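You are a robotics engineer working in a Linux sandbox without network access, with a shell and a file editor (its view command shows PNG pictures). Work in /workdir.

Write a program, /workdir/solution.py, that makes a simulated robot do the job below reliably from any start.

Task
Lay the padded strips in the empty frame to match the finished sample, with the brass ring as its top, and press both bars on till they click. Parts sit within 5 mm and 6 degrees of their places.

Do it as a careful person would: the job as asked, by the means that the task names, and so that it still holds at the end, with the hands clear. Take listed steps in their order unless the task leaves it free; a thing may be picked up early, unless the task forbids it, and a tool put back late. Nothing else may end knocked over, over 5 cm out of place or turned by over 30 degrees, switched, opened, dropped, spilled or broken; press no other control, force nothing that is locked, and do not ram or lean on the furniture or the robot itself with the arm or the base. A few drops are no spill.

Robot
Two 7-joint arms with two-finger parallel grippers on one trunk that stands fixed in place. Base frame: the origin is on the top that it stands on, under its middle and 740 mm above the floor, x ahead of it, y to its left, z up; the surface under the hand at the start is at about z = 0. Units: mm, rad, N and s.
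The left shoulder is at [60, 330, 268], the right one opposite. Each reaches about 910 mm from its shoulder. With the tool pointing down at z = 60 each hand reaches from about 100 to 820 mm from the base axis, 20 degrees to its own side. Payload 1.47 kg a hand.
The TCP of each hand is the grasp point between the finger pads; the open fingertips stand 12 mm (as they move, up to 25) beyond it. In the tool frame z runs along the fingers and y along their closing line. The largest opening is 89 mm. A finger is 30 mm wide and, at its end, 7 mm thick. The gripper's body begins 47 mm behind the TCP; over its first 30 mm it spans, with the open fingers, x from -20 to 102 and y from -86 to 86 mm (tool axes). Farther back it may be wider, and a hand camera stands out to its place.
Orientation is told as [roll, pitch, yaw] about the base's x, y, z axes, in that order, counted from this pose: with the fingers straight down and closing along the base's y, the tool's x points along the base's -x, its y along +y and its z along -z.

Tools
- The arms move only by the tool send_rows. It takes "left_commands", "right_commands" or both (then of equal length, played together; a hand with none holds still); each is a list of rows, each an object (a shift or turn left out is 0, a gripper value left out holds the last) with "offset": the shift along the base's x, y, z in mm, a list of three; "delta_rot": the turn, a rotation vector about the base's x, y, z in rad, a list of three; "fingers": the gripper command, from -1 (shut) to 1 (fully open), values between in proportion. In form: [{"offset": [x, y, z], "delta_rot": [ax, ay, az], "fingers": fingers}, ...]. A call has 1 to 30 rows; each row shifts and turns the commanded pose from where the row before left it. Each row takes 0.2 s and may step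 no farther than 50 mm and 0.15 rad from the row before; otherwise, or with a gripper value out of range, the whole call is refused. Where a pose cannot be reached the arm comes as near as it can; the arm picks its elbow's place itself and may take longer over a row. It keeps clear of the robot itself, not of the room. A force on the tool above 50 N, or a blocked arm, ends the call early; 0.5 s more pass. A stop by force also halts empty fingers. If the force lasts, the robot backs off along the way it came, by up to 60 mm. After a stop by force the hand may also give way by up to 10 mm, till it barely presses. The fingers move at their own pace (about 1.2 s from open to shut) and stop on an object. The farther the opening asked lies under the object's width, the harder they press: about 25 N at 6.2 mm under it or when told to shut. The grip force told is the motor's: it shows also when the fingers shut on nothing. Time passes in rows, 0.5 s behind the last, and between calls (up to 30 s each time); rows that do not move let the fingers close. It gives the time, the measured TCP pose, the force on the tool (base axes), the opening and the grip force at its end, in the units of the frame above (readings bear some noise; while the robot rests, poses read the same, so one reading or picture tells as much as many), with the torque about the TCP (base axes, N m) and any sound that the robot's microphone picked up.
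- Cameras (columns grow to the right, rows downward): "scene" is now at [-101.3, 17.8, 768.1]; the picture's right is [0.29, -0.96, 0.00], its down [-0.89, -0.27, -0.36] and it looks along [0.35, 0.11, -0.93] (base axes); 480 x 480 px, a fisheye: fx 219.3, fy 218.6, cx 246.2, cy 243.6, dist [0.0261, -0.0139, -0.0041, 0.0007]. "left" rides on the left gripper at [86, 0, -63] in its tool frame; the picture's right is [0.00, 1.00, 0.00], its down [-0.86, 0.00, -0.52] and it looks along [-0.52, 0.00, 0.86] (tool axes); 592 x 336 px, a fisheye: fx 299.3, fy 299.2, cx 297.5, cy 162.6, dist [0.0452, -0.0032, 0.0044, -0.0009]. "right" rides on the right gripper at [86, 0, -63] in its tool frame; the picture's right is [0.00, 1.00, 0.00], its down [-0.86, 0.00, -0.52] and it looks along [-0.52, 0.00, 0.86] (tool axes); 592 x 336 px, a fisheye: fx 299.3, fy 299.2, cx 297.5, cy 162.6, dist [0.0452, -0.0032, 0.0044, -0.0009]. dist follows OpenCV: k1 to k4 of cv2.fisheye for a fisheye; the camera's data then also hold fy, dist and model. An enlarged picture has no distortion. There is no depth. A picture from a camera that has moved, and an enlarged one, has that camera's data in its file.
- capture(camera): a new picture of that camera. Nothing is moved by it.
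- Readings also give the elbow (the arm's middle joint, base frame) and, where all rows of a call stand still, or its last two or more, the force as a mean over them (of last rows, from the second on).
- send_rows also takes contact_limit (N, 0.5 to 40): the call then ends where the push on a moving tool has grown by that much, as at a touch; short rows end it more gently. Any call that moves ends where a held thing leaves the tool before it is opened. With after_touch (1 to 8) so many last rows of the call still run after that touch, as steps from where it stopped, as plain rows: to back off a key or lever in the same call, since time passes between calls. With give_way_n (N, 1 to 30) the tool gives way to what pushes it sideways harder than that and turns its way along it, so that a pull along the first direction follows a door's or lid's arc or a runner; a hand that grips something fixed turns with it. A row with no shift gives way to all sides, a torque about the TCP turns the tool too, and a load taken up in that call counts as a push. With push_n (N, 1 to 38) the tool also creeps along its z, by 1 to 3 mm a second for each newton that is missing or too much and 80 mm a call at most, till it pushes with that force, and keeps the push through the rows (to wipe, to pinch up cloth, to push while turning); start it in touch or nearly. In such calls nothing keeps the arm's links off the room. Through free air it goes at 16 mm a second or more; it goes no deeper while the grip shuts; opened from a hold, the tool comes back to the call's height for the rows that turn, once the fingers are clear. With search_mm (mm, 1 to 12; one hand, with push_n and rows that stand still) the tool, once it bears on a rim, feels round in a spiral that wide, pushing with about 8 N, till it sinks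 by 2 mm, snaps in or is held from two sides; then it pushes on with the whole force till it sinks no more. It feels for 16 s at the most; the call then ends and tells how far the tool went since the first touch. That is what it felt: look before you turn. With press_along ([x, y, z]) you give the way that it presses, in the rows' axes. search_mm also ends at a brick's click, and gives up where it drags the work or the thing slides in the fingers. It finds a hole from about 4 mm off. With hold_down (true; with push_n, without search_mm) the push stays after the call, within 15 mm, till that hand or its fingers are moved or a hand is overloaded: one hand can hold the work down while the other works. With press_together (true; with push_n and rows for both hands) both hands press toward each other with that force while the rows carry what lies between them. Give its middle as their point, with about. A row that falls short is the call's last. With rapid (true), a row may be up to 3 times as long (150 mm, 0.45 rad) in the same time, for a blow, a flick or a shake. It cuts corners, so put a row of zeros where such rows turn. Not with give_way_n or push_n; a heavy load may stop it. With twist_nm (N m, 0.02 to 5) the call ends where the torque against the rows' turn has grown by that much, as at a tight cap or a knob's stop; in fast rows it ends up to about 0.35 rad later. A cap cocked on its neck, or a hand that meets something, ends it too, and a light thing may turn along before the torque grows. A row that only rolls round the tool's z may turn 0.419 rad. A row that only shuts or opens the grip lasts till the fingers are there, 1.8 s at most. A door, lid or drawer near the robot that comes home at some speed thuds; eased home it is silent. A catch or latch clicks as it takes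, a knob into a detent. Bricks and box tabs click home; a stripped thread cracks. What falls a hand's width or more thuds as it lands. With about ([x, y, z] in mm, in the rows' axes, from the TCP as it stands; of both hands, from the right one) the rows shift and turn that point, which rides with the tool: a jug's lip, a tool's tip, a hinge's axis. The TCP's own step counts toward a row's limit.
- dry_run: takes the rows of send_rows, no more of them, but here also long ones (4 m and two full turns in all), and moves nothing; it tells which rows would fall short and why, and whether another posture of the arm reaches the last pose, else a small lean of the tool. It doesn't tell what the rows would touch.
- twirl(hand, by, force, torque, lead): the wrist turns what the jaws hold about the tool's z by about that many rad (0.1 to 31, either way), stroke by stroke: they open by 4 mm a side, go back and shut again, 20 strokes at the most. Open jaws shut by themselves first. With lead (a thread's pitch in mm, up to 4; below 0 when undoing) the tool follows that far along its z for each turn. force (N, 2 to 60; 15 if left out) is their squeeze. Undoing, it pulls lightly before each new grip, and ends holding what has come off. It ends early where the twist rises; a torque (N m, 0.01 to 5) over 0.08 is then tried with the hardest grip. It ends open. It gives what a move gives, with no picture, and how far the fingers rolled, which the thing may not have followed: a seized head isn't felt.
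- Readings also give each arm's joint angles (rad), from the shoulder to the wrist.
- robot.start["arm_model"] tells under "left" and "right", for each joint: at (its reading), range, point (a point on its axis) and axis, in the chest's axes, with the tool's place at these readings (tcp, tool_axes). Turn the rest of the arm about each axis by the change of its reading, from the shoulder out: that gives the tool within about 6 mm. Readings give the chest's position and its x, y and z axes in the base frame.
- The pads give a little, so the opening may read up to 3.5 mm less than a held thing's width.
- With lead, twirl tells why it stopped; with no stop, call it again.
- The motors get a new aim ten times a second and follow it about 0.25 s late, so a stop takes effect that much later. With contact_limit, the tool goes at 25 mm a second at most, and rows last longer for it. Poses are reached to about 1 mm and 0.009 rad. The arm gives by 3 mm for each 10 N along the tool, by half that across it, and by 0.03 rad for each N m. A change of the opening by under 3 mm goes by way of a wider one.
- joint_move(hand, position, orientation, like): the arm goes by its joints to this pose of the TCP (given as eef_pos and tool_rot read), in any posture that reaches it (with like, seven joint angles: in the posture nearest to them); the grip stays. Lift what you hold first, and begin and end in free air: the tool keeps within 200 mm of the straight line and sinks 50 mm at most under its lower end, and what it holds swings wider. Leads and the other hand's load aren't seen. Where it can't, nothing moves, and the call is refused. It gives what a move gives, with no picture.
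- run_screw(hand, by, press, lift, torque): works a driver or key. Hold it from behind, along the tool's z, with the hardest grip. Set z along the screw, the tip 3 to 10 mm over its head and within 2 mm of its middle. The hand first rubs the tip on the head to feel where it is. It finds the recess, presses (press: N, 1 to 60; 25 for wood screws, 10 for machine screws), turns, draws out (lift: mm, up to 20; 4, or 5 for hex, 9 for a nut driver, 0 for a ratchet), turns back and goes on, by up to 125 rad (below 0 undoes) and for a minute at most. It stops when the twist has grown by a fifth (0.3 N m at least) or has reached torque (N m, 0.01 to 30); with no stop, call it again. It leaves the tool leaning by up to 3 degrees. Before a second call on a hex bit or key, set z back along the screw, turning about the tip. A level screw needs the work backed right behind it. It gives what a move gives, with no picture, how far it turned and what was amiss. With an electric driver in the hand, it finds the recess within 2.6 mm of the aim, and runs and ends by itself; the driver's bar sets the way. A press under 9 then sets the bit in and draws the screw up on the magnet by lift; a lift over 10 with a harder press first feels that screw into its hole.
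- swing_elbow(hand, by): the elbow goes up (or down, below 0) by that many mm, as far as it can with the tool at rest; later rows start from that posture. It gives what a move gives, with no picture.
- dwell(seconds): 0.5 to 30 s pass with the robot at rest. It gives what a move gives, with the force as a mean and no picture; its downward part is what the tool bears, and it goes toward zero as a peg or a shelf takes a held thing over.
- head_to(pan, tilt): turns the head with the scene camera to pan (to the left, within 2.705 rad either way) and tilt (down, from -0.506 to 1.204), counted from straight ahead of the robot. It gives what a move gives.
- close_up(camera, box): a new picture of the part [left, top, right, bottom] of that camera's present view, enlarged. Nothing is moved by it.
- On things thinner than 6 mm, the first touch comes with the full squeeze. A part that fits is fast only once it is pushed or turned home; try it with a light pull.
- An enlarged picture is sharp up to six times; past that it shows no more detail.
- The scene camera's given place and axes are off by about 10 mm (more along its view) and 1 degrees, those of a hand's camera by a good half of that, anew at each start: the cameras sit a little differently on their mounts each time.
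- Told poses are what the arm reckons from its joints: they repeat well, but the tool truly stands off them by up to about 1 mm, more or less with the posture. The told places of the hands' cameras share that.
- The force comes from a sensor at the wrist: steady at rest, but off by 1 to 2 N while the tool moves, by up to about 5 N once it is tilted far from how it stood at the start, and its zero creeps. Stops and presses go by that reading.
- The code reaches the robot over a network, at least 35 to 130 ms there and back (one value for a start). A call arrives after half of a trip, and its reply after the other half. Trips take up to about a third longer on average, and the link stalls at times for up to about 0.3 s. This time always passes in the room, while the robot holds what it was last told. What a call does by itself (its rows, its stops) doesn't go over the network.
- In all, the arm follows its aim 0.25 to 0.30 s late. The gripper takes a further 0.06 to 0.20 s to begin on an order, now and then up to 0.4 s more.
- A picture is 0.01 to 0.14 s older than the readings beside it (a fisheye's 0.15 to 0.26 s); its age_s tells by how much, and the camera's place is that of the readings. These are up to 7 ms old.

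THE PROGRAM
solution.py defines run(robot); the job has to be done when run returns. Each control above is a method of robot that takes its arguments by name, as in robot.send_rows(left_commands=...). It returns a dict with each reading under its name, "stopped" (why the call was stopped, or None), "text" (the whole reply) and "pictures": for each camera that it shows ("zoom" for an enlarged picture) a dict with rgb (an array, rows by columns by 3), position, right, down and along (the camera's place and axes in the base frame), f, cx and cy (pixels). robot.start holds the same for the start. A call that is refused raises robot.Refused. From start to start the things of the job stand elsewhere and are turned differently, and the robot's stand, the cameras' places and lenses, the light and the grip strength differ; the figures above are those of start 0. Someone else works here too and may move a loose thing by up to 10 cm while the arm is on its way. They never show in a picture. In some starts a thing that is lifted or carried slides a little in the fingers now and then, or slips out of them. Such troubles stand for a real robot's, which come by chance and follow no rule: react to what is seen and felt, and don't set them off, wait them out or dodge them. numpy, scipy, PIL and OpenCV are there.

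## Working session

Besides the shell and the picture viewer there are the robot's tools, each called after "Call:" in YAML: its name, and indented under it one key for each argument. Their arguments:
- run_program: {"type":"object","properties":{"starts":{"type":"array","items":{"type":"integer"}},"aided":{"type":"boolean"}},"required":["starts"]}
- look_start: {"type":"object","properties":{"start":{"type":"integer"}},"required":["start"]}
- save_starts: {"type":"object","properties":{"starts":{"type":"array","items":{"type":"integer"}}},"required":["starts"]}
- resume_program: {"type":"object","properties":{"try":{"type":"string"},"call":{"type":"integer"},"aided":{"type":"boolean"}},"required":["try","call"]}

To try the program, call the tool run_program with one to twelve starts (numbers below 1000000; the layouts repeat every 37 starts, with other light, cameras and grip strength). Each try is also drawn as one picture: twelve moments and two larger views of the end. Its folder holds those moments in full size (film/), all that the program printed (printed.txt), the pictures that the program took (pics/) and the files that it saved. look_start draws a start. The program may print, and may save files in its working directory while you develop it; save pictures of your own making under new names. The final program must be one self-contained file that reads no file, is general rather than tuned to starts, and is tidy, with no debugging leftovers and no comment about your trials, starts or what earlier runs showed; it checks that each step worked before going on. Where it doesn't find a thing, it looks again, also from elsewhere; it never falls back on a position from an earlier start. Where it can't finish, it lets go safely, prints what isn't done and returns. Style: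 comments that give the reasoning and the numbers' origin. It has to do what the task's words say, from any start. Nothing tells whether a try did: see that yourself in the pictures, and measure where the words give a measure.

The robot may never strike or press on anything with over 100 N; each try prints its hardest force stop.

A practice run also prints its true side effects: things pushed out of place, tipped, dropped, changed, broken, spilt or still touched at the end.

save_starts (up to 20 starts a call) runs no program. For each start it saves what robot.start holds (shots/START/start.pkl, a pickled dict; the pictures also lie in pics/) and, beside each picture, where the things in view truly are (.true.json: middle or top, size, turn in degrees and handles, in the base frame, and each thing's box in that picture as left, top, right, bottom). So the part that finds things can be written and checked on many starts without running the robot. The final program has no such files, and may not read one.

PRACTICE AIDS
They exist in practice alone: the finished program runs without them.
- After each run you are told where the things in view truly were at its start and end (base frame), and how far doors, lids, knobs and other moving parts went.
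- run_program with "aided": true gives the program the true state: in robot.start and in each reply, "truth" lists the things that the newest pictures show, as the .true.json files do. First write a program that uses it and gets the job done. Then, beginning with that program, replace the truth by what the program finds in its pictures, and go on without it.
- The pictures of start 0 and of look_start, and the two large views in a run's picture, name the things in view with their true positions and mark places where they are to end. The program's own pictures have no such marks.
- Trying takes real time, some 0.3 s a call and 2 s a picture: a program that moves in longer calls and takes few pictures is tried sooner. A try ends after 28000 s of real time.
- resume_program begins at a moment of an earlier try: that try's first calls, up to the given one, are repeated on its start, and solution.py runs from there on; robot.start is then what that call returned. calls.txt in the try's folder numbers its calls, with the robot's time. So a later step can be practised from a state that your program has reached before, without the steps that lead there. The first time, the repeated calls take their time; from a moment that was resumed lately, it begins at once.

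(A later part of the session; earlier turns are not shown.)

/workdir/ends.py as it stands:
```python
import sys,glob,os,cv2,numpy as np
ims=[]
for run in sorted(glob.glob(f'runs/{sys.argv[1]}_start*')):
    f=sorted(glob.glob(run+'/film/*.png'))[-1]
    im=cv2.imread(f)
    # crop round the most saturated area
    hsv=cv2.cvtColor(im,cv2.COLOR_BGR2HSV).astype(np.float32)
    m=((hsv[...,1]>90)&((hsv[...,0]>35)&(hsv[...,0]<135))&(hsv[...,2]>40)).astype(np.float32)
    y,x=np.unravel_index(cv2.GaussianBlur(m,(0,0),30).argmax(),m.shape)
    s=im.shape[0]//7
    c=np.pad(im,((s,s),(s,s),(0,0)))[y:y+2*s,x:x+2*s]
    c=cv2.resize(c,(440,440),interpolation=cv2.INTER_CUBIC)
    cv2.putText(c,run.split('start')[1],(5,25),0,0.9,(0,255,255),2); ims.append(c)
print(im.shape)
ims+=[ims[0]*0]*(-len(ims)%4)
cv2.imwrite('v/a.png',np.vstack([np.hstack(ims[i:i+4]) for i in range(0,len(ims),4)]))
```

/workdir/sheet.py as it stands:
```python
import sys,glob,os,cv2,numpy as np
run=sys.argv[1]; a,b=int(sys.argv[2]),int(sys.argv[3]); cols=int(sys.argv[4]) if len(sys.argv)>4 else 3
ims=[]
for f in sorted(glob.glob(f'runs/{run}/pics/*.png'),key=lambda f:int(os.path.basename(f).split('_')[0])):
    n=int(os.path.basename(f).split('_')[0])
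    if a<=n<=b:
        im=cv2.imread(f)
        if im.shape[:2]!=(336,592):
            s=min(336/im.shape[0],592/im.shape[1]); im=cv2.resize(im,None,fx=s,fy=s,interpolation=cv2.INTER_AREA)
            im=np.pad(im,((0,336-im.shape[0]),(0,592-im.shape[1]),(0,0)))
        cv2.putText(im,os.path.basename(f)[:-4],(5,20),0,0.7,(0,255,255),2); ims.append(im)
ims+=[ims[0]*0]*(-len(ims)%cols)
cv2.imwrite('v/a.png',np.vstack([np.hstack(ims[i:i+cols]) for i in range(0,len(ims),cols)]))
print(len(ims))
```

```bash
cd /workdir && python3 ends.py 057 && cp v/a.png v/c.png && ls runs/057_start279/pics | grep png | sort -n | tail -62 | tr '\n' ' '; awk '$2>880 {printf "%s:%s:%s ", $1,$2,substr($4,1,1)}' runs/057_start279/calls.txt
```

```text
(400, 640, 3)
485_left.png 489_left.png 497_left.png 511_right.png 515_right.png 529_right.png 533_right.png 542_right.png 559_left.png 563_left.png 572_left.png 586_left.png 590_left.png 599_left.png 613_left.png 617_left.png 624_left.png 644_left.png 648_left.png 659_left.png 682_left.png 686_left.png 696_left.png 700_left.png 703_left.png 706_left.png 709_left.png 720_left.png 724_left.png 728_left.png 738_left.png 741_left.png 744_left.png 747_left.png 750_left.png 762_left.png 765_left.png 768_left.png 779_left.png 782_left.png 786_left.png 793_left.png 796_left.png 799_left.png 811_left.png 814_left.png 818_left.png 835_left.png 838_left.png 841_left.png 859_left.png 863_left.png 867_left.png 883_left.png 887_left.png 890_left.png 907_left.png 910_left.png 913_left.png 931_left.png 934_left.png 937_left.png 611:880.7:s 612:881.7:s 613:882.8:s 614:883.6:s 615:884.5:s 616:885.3:s 617:886.2:s 618:887.0:s 619:887.9:s 620:888.9:s 621:890.2:s 622:891.4:s 623:894.0:s 624:895.2:s 625:897.9:j 626:899.0:d 627:899.1:c 628:902.7:j 629:904.1:s 630:905.2:d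 631:905.3:c 632:906.8:s 633:909.8:s 634:910.7:s 635:911.5:s 636:912.4:s 637:913.6:s 638:915.3:s 639:917.2:j 640:918.3:d 641:918.4:c 642:922.9:s 643:924.0:d 644:924.1:c 645:929.3:s 646:930.5:d 647:930.5:c 648:935.6:s 649:936.8:d 650:936.9:c 651:941.3:s 652:942.4:d 653:942.5:c 654:946.4:d 655:949.6:j 656:951.4:j 657:954.0:s 658:956.9:s 659:958.1:s 660:959.3:s 661:960.8:s 662:963.5:j 663:964.7:d 664:964.8:c 665:967.6:j 666:969.0:s 667:970.1:d 668:970.2:c 669:973.3:j 670:974.4:d 671:974.5:c 672:977.6:j 673:978.5:s 674:981.5:s 675:982.4:s 676:983.6:s 677:985.3:s 678:987.8:j 679:989.8:j 680:990.9:d 681:991.0:c 682:996.8:s 683:997.9:d 684:998.0:c 685:1003.9:s 686:1005.0:d 687:1005.1:c 688:1010.1:s 689:1011.2:d 690:1011.3:c 691:1015.8:s 692:1016.9:d 693:1017.0:c 694:1020.8:d 695:1023.8:j 696:1025.5:j 697:1028.2:s 698:1030.9:s 699:1032.2:s 700:1034.2:s 701:1035.9:s 702:1038.3:j 703:1039.4:d 704:1039.5:c 705:1044.1:j 706:1045.2:d 707:1045.3:c 708:1047.0:j 709:1048.1:d 710:1048.2:c 711:1051.5:j 712:1052.9:s 713:1056.0:s 714:1057.2:s 715:1058.9:s 716:1061.3:j 717:1062.4:d 718:1063.6:j 719:1070.7:j 720:1071.8:d 721:1071.9:c 722:1076.7:j 723:1077.8:d 724:1077.9:c 725:1079.8:j 726:1080.9:d 727:1081.0:c 728:1085.9:j 729:1087.4:s 730:1090.7:s 731:1094.9:s 732:1098.6:j 733:1099.7:d 734:1099.8:c 735:1104.3:j 736:1105.5:d 737:1105.6:c 738:1107.7:j 739:1108.8:d 740:1108.9:c 741:1111.9:j 742:1113.6:s 743:1116.6:s 744:1117.5:s 745:1118.7:s 746:1120.4:s 747:1123.2:j 748:1124.3:d 749:1125.4:j 750:1127.9:j 751:1129.0:d 752:1129.1:c 753:1134.3:j 754:1135.4:d 755:1135.5:c 756:1137.5:j 757:1138.6:d 758:1138.7:c 759:1141.9:j 760:1143.3:s 761:1146.4:s 762:1147.6:s 763:1149.3:s 764:1152.0:j 765:1153.2:j 766:1156.0:j 767:1158.7:s 768:1161.5:s 769:1163.1:s 770:1165.2:s 771:1166.6:s 772:1169.4:j 773:1170.5:d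 774:1170.6:c 775:1174.9:j 776:1176.0:d 777:1176.1:c 778:1177.8:j 779:1178.9:d 780:1179.0:c 781:1182.2:j 782:1183.3:s 783:1186.3:s 784:1187.2:s 785:1188.0:s 786:1189.3:s 787:1190.9:s 788:1193.9:j 789:1196.8:j 790:1199.4:s 791:1201.2:s 792:1202.5:s 793:1204.7:s 794:1206.1:s 795:1210.3:j 796:1211.4:d 797:1211.5:c 798:1214.6:j 799:1217.1:j 800:1218.2:d 801:1218.3:c 802:1220.2:j 803:1221.2:j 804:1222.3:d 805:1222.4:c 806:1224.9:j 807:1226.7:j 808:1227.7:s 809:1230.8:s 810:1232.0:s 811:1233.7:s 812:1237.2:j 813:1241.2:j 814:1243.9:s 815:1246.7:s 816:1247.9:s 817:1250.0:s 818:1251.5:s 819:1256.1:j 820:1257.2:d 821:1257.3:c 822:1262.1:j 823:1263.2:d 824:1263.3:c 825:1265.2:j 826:1266.2:d 827:1266.3:c 828:1269.0:j 829:1270.6:j 830:1271.7:s 831:1274.7:s 832:1276.0:s 833:1277.6:s 834:1281.1:j 835:1284.2:j 836:1286.8:s 837:1289.6:s 838:1290.9:s 839:1292.9:s 840:1294.7:s 841:1300.0:j 842:1302.2:j 843:1303.3:d 844:1303.4:c 845:1307.9:j 846:1309.0:d 847:1309.1:c 848:1311.1:j 849:1312.2:d 850:1312.3:c 851:1315.1:j 852:1316.2:s 853:1319.2:s 854:1320.1:s 855:1321.0:s 856:1322.3:s 857:1323.9:s 858:1327.1:j 859:1329.8:s 860:1332.7:s 861:1334.3:s 862:1336.4:s 863:1338.0:s 864:1341.0:j 865:1342.2:j 866:1343.3:d 867:1343.4:c 868:1348.1:j 869:1349.2:d 870:1349.3:c 871:1352.2:j 872:1353.3:d 873:1353.4:c 874:1356.8:j 875:1358.9:s 876:1361.9:s 877:1362.8:s 878:1364.0:s 879:1365.7:s 880:1367.6:j 881:1370.2:s 882:1373.0:s 883:1374.0:s 884:1375.5:s 885:1377.3:j 886:1379.7:j 
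```

View /workdir/v/c.png

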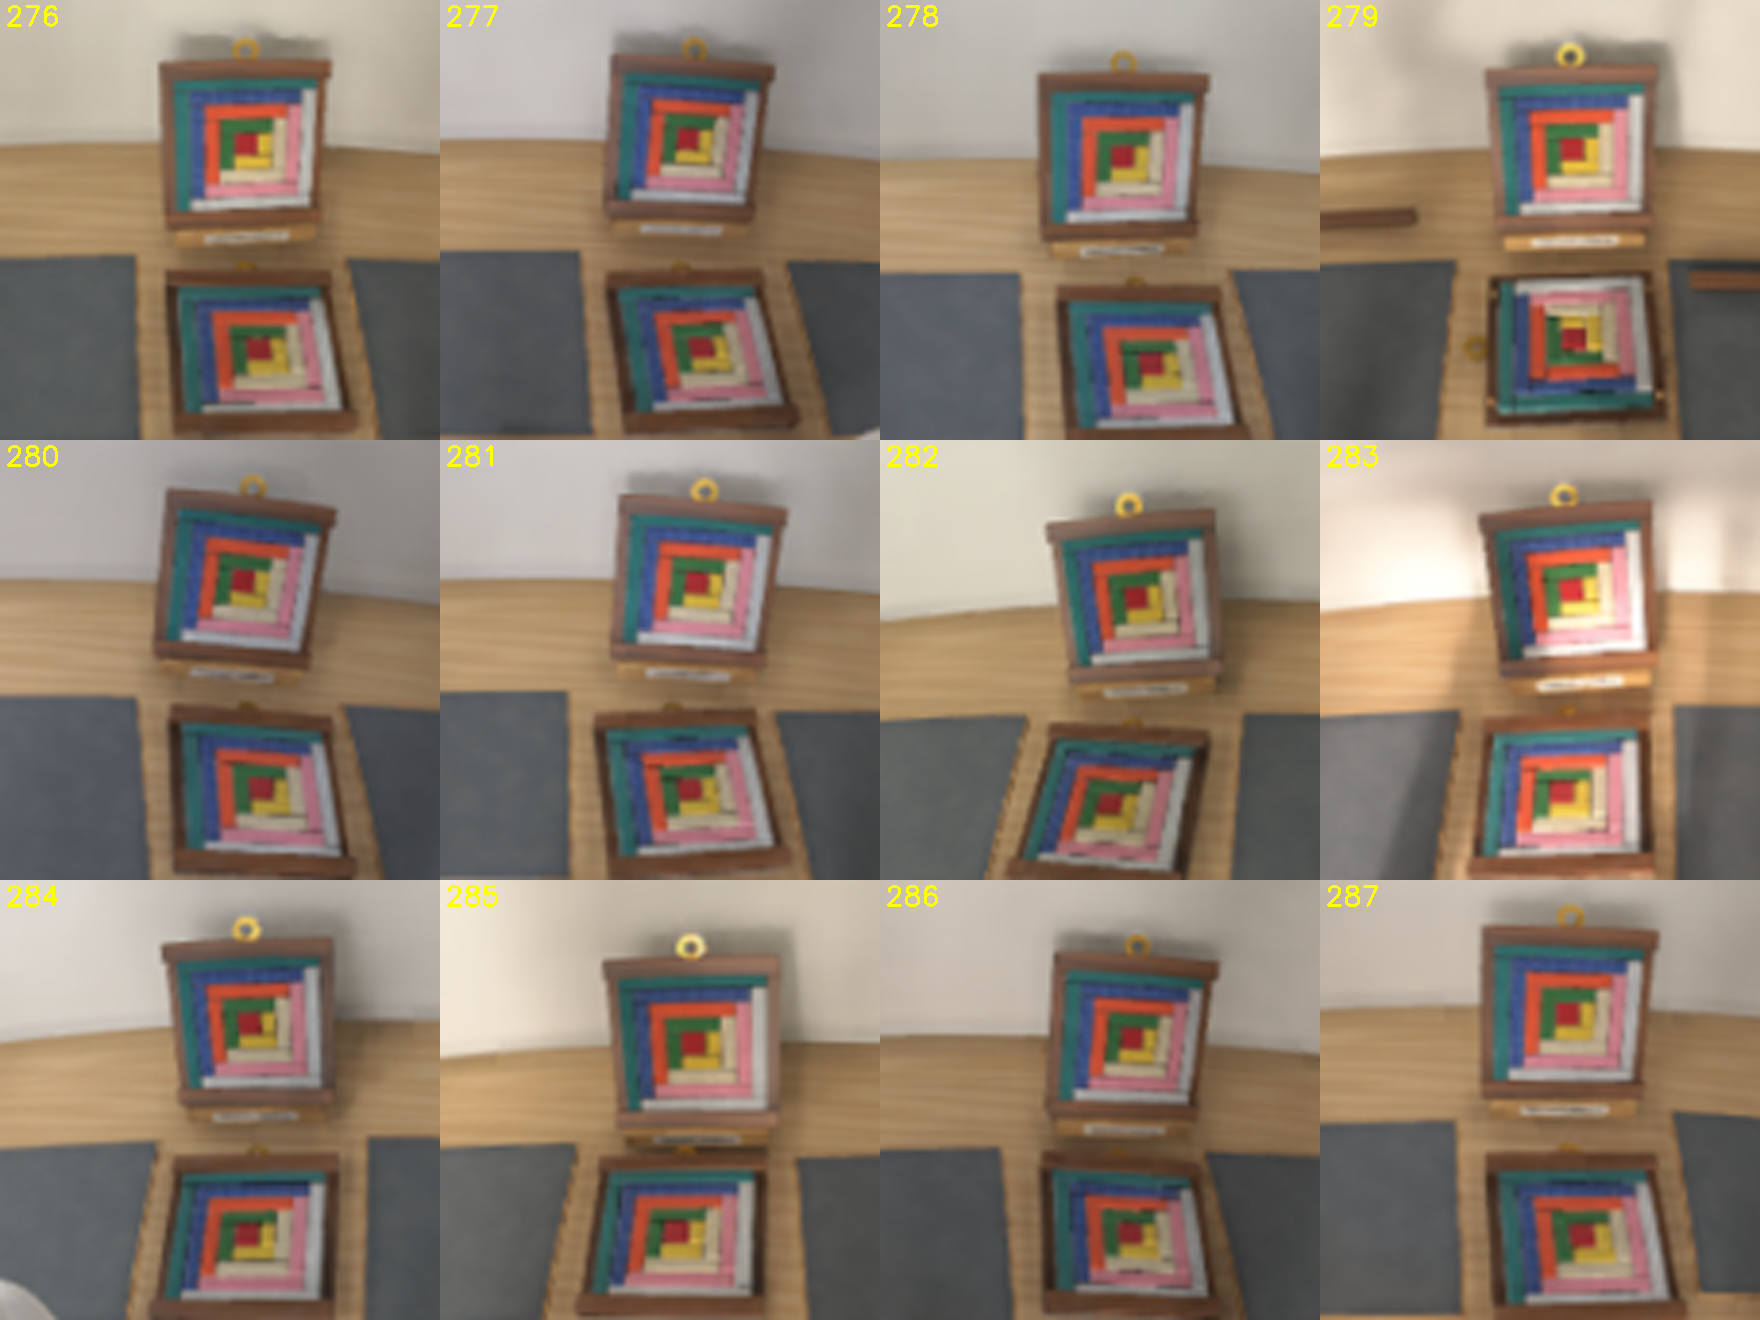

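```bash
cd /workdir && python3 sheet.py 057_start279 682 768 4 && cp v/a.png v/d.png && python3 sheet.py 057_start279 779 940 4 && python3 -c "
import cv2
for n in 'ad':
    im=cv2.imread(f'v/{n}.png'); cv2.imwrite(f'v/{n}.png',cv2.resize(im,None,fx=0.8,fy=0.8,interpolation=cv2.INTER_AREA))"
```

```text
20
24
```

View /workdir/v/d.png

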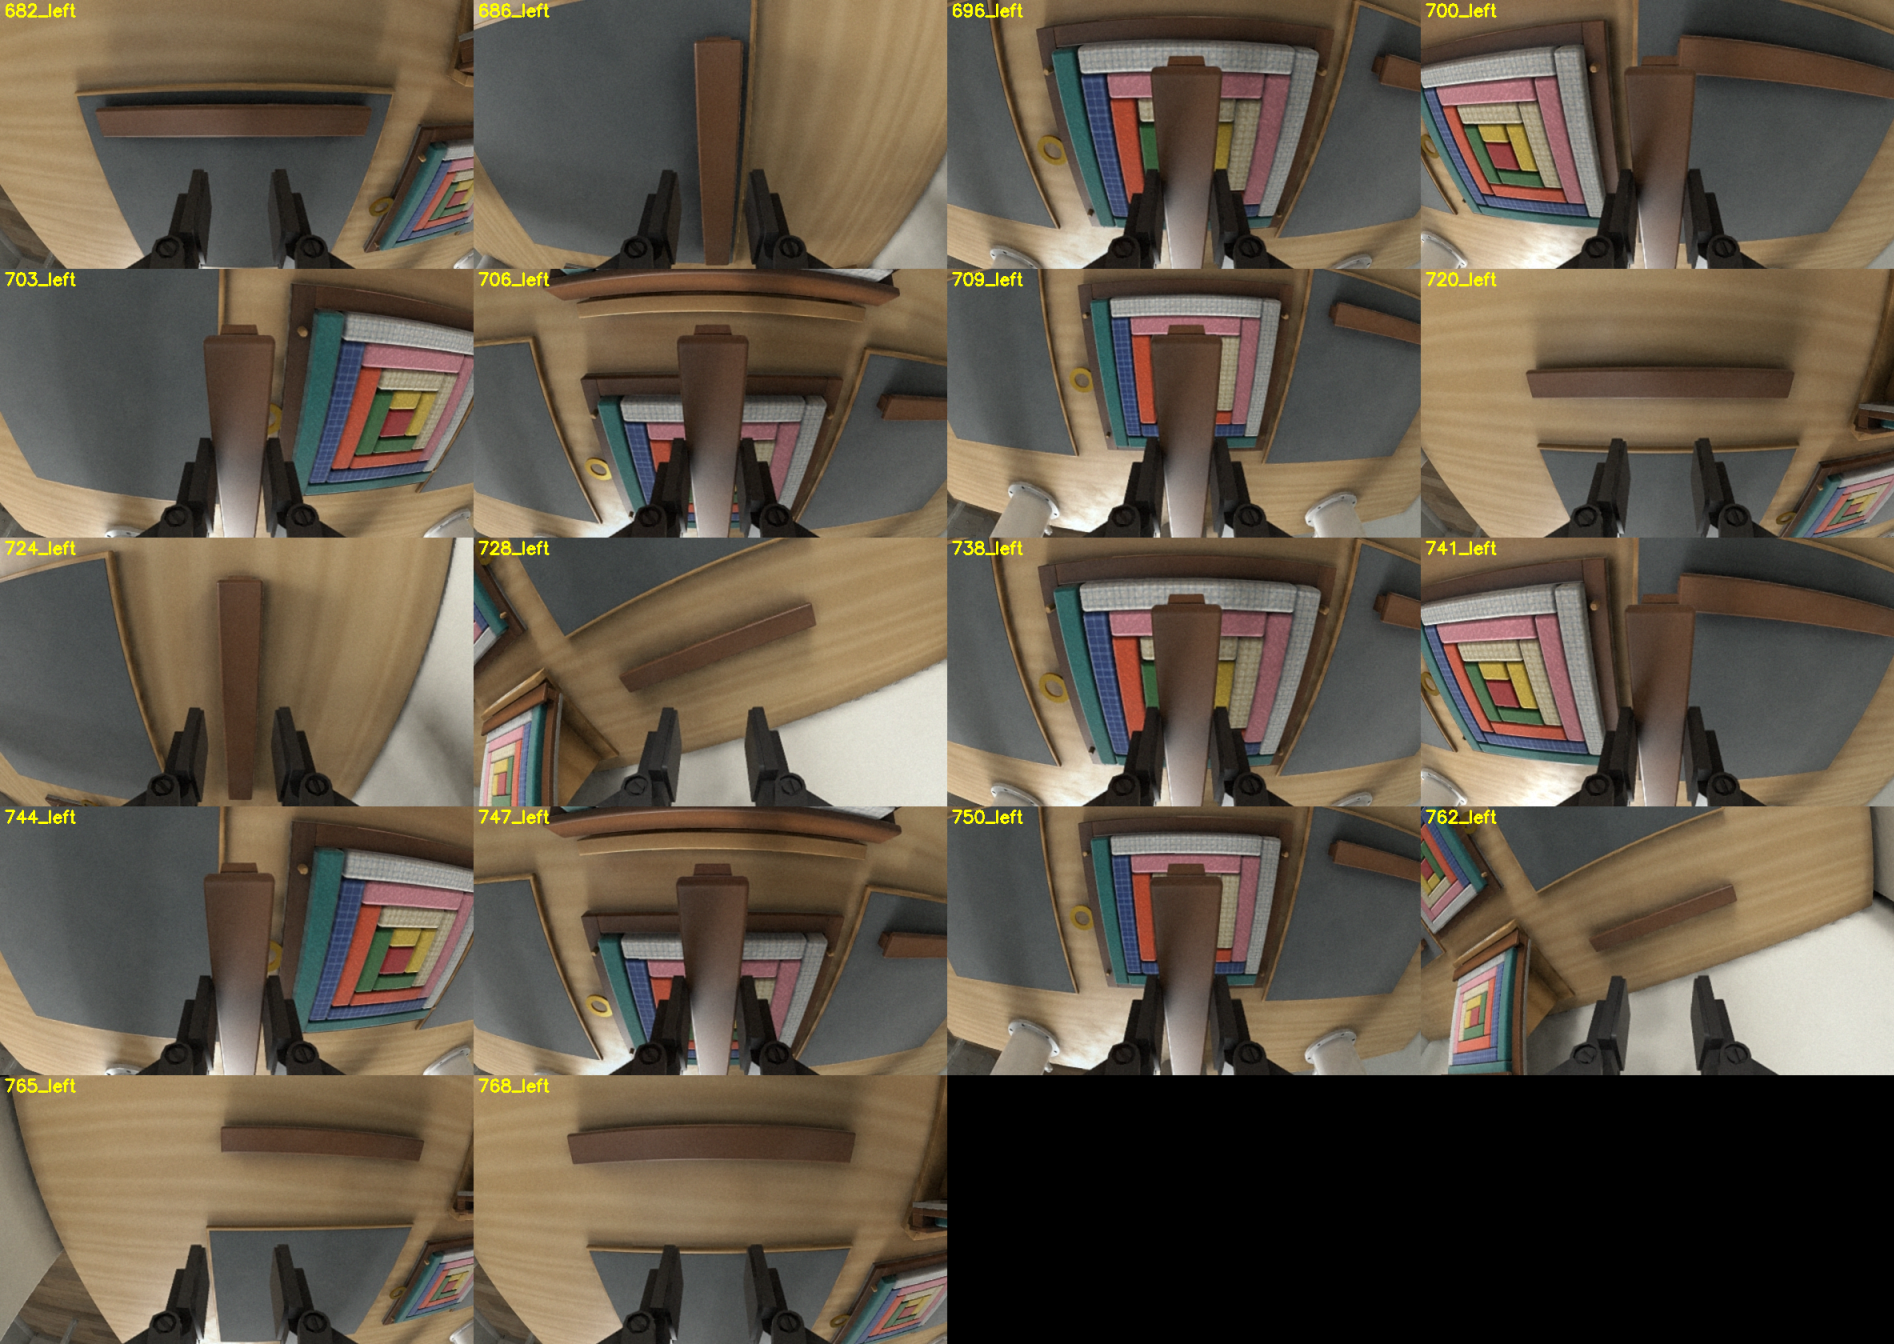

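View /workdir/v/a.png

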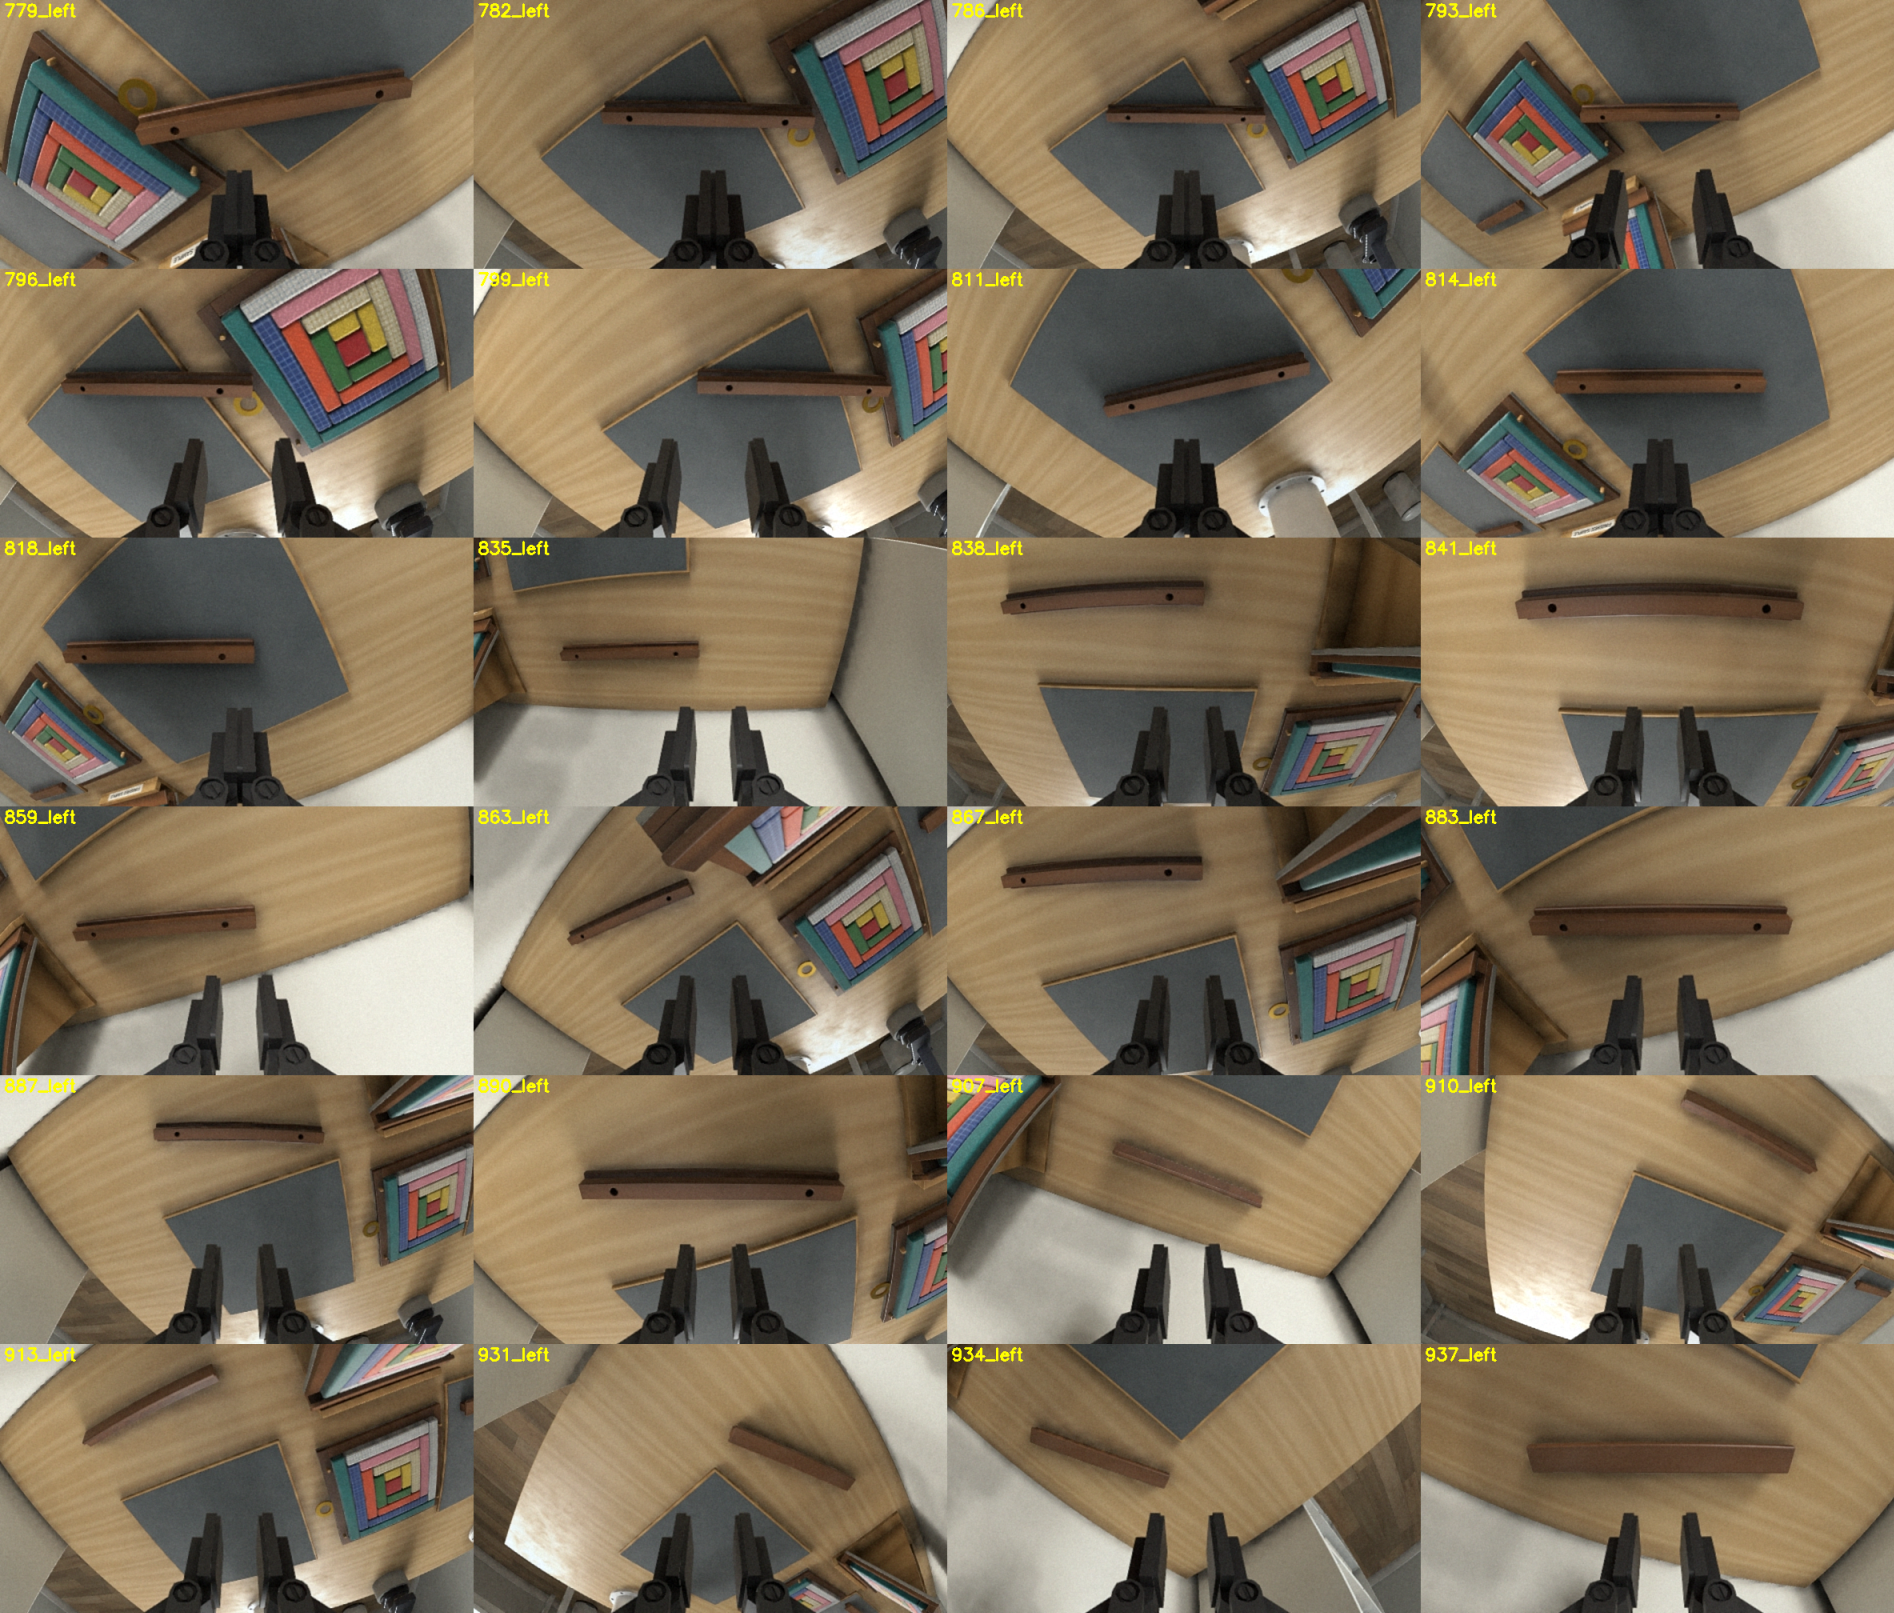

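```bash
cd /workdir && grep -n "def top_agrees" -A22 src/c_see.py; grep -n "def fit_part" -A45 src/c_see.py; cat fake.py | head -40; grep -n "def look" -A10 src/b_arm.py; cat runs/057_start279/pics/696_left.json; grep -n "^class View" -A40 src/*.py | cut -d- -f3- | head -60
```

```text
433:def top_agrees(view, part, pose):
434-    """The share of an upright part's top that looks as it should."""
435-    colours, shown = face(view, part, pose, 1)
436-    # Brightness says little here, as the hand casts its shadow.
437-    own, backing, wood = (colour_cost(colours, known, shade=3.0)
438-                          for known in (PALETTE[part.colour], BACKING, PALETTE["wood"]))
439-    if part.colour not in CHECKS:
440-        return shown @ (1.0 * (own < np.minimum(backing, wood) + 1)) / max(shown.sum(), 1)
441-    # Checks stand 4 to 10 times over the other periods; mere grain stays under 3.
442-    peak, others = checks(part, colours, shown)
443-    return (shown @ (1.0 * (np.minimum(own, backing) < wood + 1)) / max(shown.sum(), 1)
444-            * np.interp(peak / (others + 1e-9), (2.5, 4), (0.5, 1)))
445-
446-
447-def backing_odds(view, part, pose):
448-    """How much likelier it is that the face where this pose has the backing is that than cloth."""
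449-    eye = pose.inv()(view.pose.p)
450-    colours, shown = face(view, part, pose, -1)
451-    if part.is_bar or -eye[2] - part.half[2] < 0.2 * np.hypot(*eye[1:]) or shown.mean() < 0.4:
452-        return 1.0
453-    on_top = pose.R[2, 2] < -0.75
454-    if part.colour in CHECKS:
455-        # The backing swings by under 0.6 %, cloth by 1 to 2 %; on a shaded side often by less.
246:def fit_part(views, part, guess, spread, reaches, stretch=1e-4):
247-    """Fits the part's outline to the views, looking within each of reaches (mm) in turn.
248-
249-    spread tells how far it may shift along and turn about its own axes from guess, and
250-    stretch by what share its length may differ.
251-    """
252-    def match(view, pose, reach):
253-        points, along, inward, _ = silhouette(part, pose.inv()(view.pose.p))
254-        return Edges(view, own_colours(view, part, pose), view.rgb, pose, points, along, inward,
255-                     max(2.0, reach * view.pixels_per_mm(pose.p)))
256-
257-    x = np.zeros(7)
258-    for reach in reaches:
259-        matches = [match(view, guess.nudged(x[:6]), reach) for view in views]
260-        if sum(len(m.points) for m in matches) < 10:
261-            return Fit(guess)
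262-        x = solve(lambda y: np.concatenate([m.misses(guess.nudged(y[:6]), stretch=1 + y[6])
263-                                            for m in matches]), x, (*spread, stretch))
264-    pose = guess.nudged(x[:6])
265-    score = np.mean([m.support(pose, None, 1 + x[6]) for m in matches])
266-    # End faces lie in shade, so they are found less exactly; 4 mm still tells parts apart.
267-    matches, ends = [match(view, pose, 4) for view in views], []
268-    for side in (1, -1):
269-        counts = [[(side * p[:, 0] > part.half[0] - 3.2).sum() for p in (m.points, m.tried)]
270-                  for m in matches]
271-        ends.append(max([found / tried for found, tried in counts if tried >= 5], default=-1))
272-    return Fit(pose, part.size[0] * (1 + x[6]), score, ends)
273-
274-
275-def levelled(views, part, fit, grounds):
276-    """The fit held to lying flat at one of these heights, where it nearly says so already.
277-
278-    An outline tells little about how a part is rolled, and the pads don't quite square it.
279-    A bar's is the less sure, as its stem can't be told from the shadow under its cap.
280-    """
281-    pose = fit.pose
282-    own_up = max([X, -X] + [roll[2] for roll in part.rolls], key=lambda up: up @ pose.R[2])
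283-    up, normal = np.abs(own_up).argmax(), pose.R @ own_up
284-    roll, height = (0.32, 6) if part.is_bar else (0.22, 4.5)
285-    # With one end on a tray it would rise by the tray's height or more over its length.
286-    rise = 0 if up == 0 else abs(pose.R[2, 0]) * part.size[0]
287-    if normal[2] < np.cos(roll) or rise > 0.55 * TRAY:
288-        return fit
289-    R, upward = Rotation.align_vectors([Z], [normal])[0].as_matrix() @ pose.R, np.arange(3) == up
290-    spread = (*np.where(upward, 0.2, 3), *np.where(upward, 0.05, 0.002))
291-    best = (0.7 * fit.score, fit)
from off import *
class Fake:
    class Refused(Exception): pass
    def __init__(s): s.start={}
def job_of(path):
    j=load(Fake(),path); lib.JOB=j; return j
def parked(j):
    for a in j.arms:
        j.readings[a.hand+'_joint angles']=PARKED.copy(); t=a.tool_at(PARKED)
        j.readings[a.hand+'_eef_pos']=t.p; j.readings[a.hand+'_tool_rot']=Rotation.from_matrix(t.R@DOWN).as_euler('xyz'); j.readings[a.hand+'_gripper_width']=34; a.aim=t
346:    def look(self):
347-        """A picture from the hand, without what the fingers and the robot's own body hide."""
348-        # A picture is up to 0.26 s old, so the arm must have stood still for that long.
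349-        self.call("dwell", seconds=0.5)
350-        view = View(self.robot.capture(camera=self.hand)["pictures"][self.hand], self.mount)
351-        y, tip = self.opening / 2, fingertip(self.opening)
352-        for s, (x, thick, back) in itertools.product((1, -1), ((16, 9, -1), (16, 19, 16),
353-                                                               (18, 30, 36), (20, 45, 52))):
354-            view.block_box(self.pose, (-x, s * (y - 0.5), -45), (x, s * (y + thick), tip - back))
355-        body = np.vstack([POLE, self.foot, self.column, self.other.foot, self.other.column])
356-        view.block_balls(body[:, :3], body[:, 3])
{"position": [483.9, 16.4, 174.9], "right": [0.0514, -0.9987, 0.0048], "down": [-0.8571, -0.0416, 0.5134], "along": [-0.5125, -0.0305, -0.8581], "f": 299.3, "cx": 297.5, "cy": 162.6, "fy": 299.2, "dist": [0.0452, -0.0032, 0.0044, -0.0009], "model": "fisheye", "age_s": 0.171}src/c_see.py:46:class View:
    """A picture with its camera; mount corrects where the camera is told to be."""

    def __init__(self, picture, mount=np.zeros(6)):
        self.rgb = picture["rgb"].astype(np.float32)
        axes = np.stack([picture[k] for k in ("right", "down", "along")], 1)
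        self.told = Pose(picture["position"], Rotation.from_matrix(axes).as_matrix())
        self.pose = self.told.nudged(mount)
        self.f = np.array([picture["f"], picture.get("fy", picture["f"])])
        self.centre = np.array([picture["cx"], picture["cy"]])
        self.dist = picture.get("dist")
        self.clear = np.ones(self.rgb.shape[:2], np.float32)
        self.clear[[0, 1, -2, -1]] = self.clear[:, [0, 1, -2, -1]] = 0
        # The added 6 keeps the grain of dark pixels from swamping their ratios.
        log = np.log(cv2.GaussianBlur(self.rgb, (0, 0), 0.8) + 6)
        colour = np.stack([log[..., 0] - log[..., 1], log[..., 2] - log[..., 1], log[..., 1]], -1)
        self.colour = colour - self.wood(colour[::3, ::3][~self.floor()[::3, ::3]])

    def floor(self):
        """The pixels that look past the table's near edge, at a floor of another wood."""
        off = (np.dstack(np.indices(self.clear.shape)[::-1]) - self.centre) / self.f
        r = np.linalg.norm(off, axis=-1) + 1e-9
        rays = np.dstack([off, r / (r if self.dist is None else np.tan(r))]) @ self.pose.R.T
        return rays[..., 0] * self.pose.p[2] < np.minimum(rays[..., 2], 0) * self.pose.p[0]

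    @staticmethod
    def wood(pixels):
        """The wood is the commonest bright colour whose blue lacks 1.5 times what its red gains."""
        a, b, light = pixels.T
        near = (b < -0.15) & (b > -0.55) & (np.abs(a + 0.65 * b) < 0.08) & (light > 4.4)
        wood = np.array([0.2, -0.3, 4.9], np.float32)
        for _ in range(3):
            if near.sum() > 100:
                wood = np.median(pixels[near], 0)
            near = (np.hypot(a - wood[0], b - wood[1]) < 0.07) & (light > 4.4)
        return wood

    def project(self, points, pose=None):
        pose = pose or self.pose
        q = (points - pose.p) @ pose.R
        if self.dist is None:
```

```bash
cd /workdir && sed -n 1,135p src/c_see.py
```

```text
# ---------------------------------------------------------------------------- seeing

# Colours as log(R/G), log(B/G) and log G, less those of the table's wood in the same picture:
# that takes out each camera's cast and exposure. Measured on the parts' upper faces.
CLOTHS = {"red": (0.78, 0.30, -0.77), "orange": (0.61, -0.03, -0.41), "pink": (0.21, 0.36, -0.12),
          "yellow": (-0.02, -0.56, 0.10), "green": (-0.60, -0.13, -0.19),
          "teal": (-0.78, 0.29, -0.24), "blue": (-0.40, 0.71, -0.41),
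          "cream": (-0.12, 0.13, 0.23), "white": (-0.19, 0.29, 0.36)}
PALETTE = {**CLOTHS, "brown": (0.08, 0.07, -0.49), "wood": (0, 0, 0), "tray": (-0.22, 0.30, -0.45)}
BACKING, SHADED_BACKING = (-0.12, 0.20, 0.0), (-0.07, 0.11)
# The two pale cloths are hardly told from the backing but by their checks, this many mm apart.
CHECKS = {"white": 5.05, "cream": 6.1}
GREY = np.array(CLOTHS["white"][:2])


def colour_cost(colour, known, shade=0.35):
    """How unlike a known colour each pixel is, as minus a log likelihood.

    Shade and glare wash a colour out toward grey and change its brightness, but keep its hue,
    so the hue is held to most strictly.
    """
    strength = np.linalg.norm(known[:2] - GREY)
    u = (known[:2] - GREY) / strength if strength > 0.1 else unit(-GREY)
    a, b = colour[..., 0] - known[0], colour[..., 1] - known[1]
    along, across = 0.04 + 0.2 * strength, 0.025 + 0.05 * strength
    return (((a * u[0] + b * u[1]) / along) ** 2 + ((a * u[1] - b * u[0]) / across) ** 2
            + ((colour[..., 2] - known[2]) / shade) ** 2) / 2 + np.log(along * across)


def classify(colour):
    """For each name in the palette, how likely each pixel is to show that colour."""
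    cost = np.stack([colour_cost(colour, known) for known in PALETTE.values()]).astype(np.float32)
    odds = np.exp(cost.min(0) - cost)
    return dict(zip(PALETTE, odds / odds.sum(0)))


def sample(image, uv):
    uv = uv.astype(np.float32)
    grid = uv if uv.ndim == 3 else uv[None]
    out = cv2.remap(image, grid[..., 0], grid[..., 1], cv2.INTER_LINEAR,
                    borderMode=cv2.BORDER_REPLICATE)
    return out if uv.ndim == 3 else out[0]


class View:
    """A picture with its camera; mount corrects where the camera is told to be."""

    def __init__(self, picture, mount=np.zeros(6)):
        self.rgb = picture["rgb"].astype(np.float32)
        axes = np.stack([picture[k] for k in ("right", "down", "along")], 1)
        self.told = Pose(picture["position"], Rotation.from_matrix(axes).as_matrix())
        self.pose = self.told.nudged(mount)
        self.f = np.array([picture["f"], picture.get("fy", picture["f"])])
        self.centre = np.array([picture["cx"], picture["cy"]])
        self.dist = picture.get("dist")
        self.clear = np.ones(self.rgb.shape[:2], np.float32)
        self.clear[[0, 1, -2, -1]] = self.clear[:, [0, 1, -2, -1]] = 0
        # The added 6 keeps the grain of dark pixels from swamping their ratios.
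        log = np.log(cv2.GaussianBlur(self.rgb, (0, 0), 0.8) + 6)
        colour = np.stack([log[..., 0] - log[..., 1], log[..., 2] - log[..., 1], log[..., 1]], -1)
        self.colour = colour - self.wood(colour[::3, ::3][~self.floor()[::3, ::3]])

    def floor(self):
        """The pixels that look past the table's near edge, at a floor of another wood."""
        off = (np.dstack(np.indices(self.clear.shape)[::-1]) - self.centre) / self.f
        r = np.linalg.norm(off, axis=-1) + 1e-9
        rays = np.dstack([off, r / (r if self.dist is None else np.tan(r))]) @ self.pose.R.T
        return rays[..., 0] * self.pose.p[2] < np.minimum(rays[..., 2], 0) * self.pose.p[0]

    @staticmethod
    def wood(pixels):
        """The wood is the commonest bright colour whose blue lacks 1.5 times what its red gains."""
        a, b, light = pixels.T
        near = (b < -0.15) & (b > -0.55) & (np.abs(a + 0.65 * b) < 0.08) & (light > 4.4)
        wood = np.array([0.2, -0.3, 4.9], np.float32)
        for _ in range(3):
            if near.sum() > 100:
                wood = np.median(pixels[near], 0)
            near = (np.hypot(a - wood[0], b - wood[1]) < 0.07) & (light > 4.4)
        return wood

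    def project(self, points, pose=None):
        pose = pose or self.pose
        q = (points - pose.p) @ pose.R
        if self.dist is None:
            return self.centre + self.f * q[..., :2] / np.maximum(q[..., 2:], 1)
        r = np.hypot(q[..., 0], q[..., 1]) + 1e-9
        angle = np.arctan2(r, q[..., 2])
        bent = angle * np.polyval([*self.dist[::-1], 1], angle ** 2)
        return self.centre + self.f * q[..., :2] * (bent / r)[..., None]

    def shows(self, uv):
        return sample(self.clear, uv) > 0.9

    def pixels_per_mm(self, point):
        return self.f[0] / np.linalg.norm(point - self.pose.p)

    def covered(self, points):
        """The pixels that a convex body with these points covers."""
        mask = np.zeros(self.clear.shape, np.uint8)
        points = points[unit(points - self.pose.p) @ self.pose.R[:, 2] > 0.15]
        if len(points) > 2:
            outline = cv2.convexHull(self.project(points).round().astype(np.int32))
            cv2.fillConvexPoly(mask, outline, 1)
        return mask > 0

    def block(self, points):
        """Leaves out what a convex body with these points hides."""
        self.clear = np.where(self.covered(points), np.float32(0), self.clear)

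    def block_box(self, pose, low, high):
        self.block(pose(box_points(low, high, 5)))

    def block_balls(self, centres, radii):
        for centre, radius in zip(centres, radii):
            # The balls right at the camera stand for its own mount, which it doesn't see.
            if np.linalg.norm(centre - self.pose.p) > radius + 60:
                self.block(centre + radius * BALL)

    def edges(self, like, image, uv, normal, reach):
        """Along each normal, the point within reach pixels where like falls from 1 to 0.

        Gives these points and how clear each fall is. The colours say which edge it is; the
        image's slope there says where it is, to a part of a pixel.
        """
        t = np.arange(-np.ceil(reach) - 5, np.ceil(reach) + 5.01, 0.5)
        line = uv[:, None] + t[None, :, None] * normal[:, None]
        aside = (normal[:, ::-1] * (1, -1))[:, None]
        likes, values = (np.mean([sample(source, line + k * aside) for k in (-1.5, 0, 1.5)], 0)
                         for source in (like, image))
        total, values = np.cumsum(likes, 1), np.atleast_3d(values)
        i = np.arange(10, len(t) - 10)
        fall = (total[:, i - 1] - total[:, i - 9] - total[:, i + 8] + total[:, i]) / 8
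        best = (fall * (1 - 0.3 * (t[i] / reach) ** 2)).argmax(1)
```

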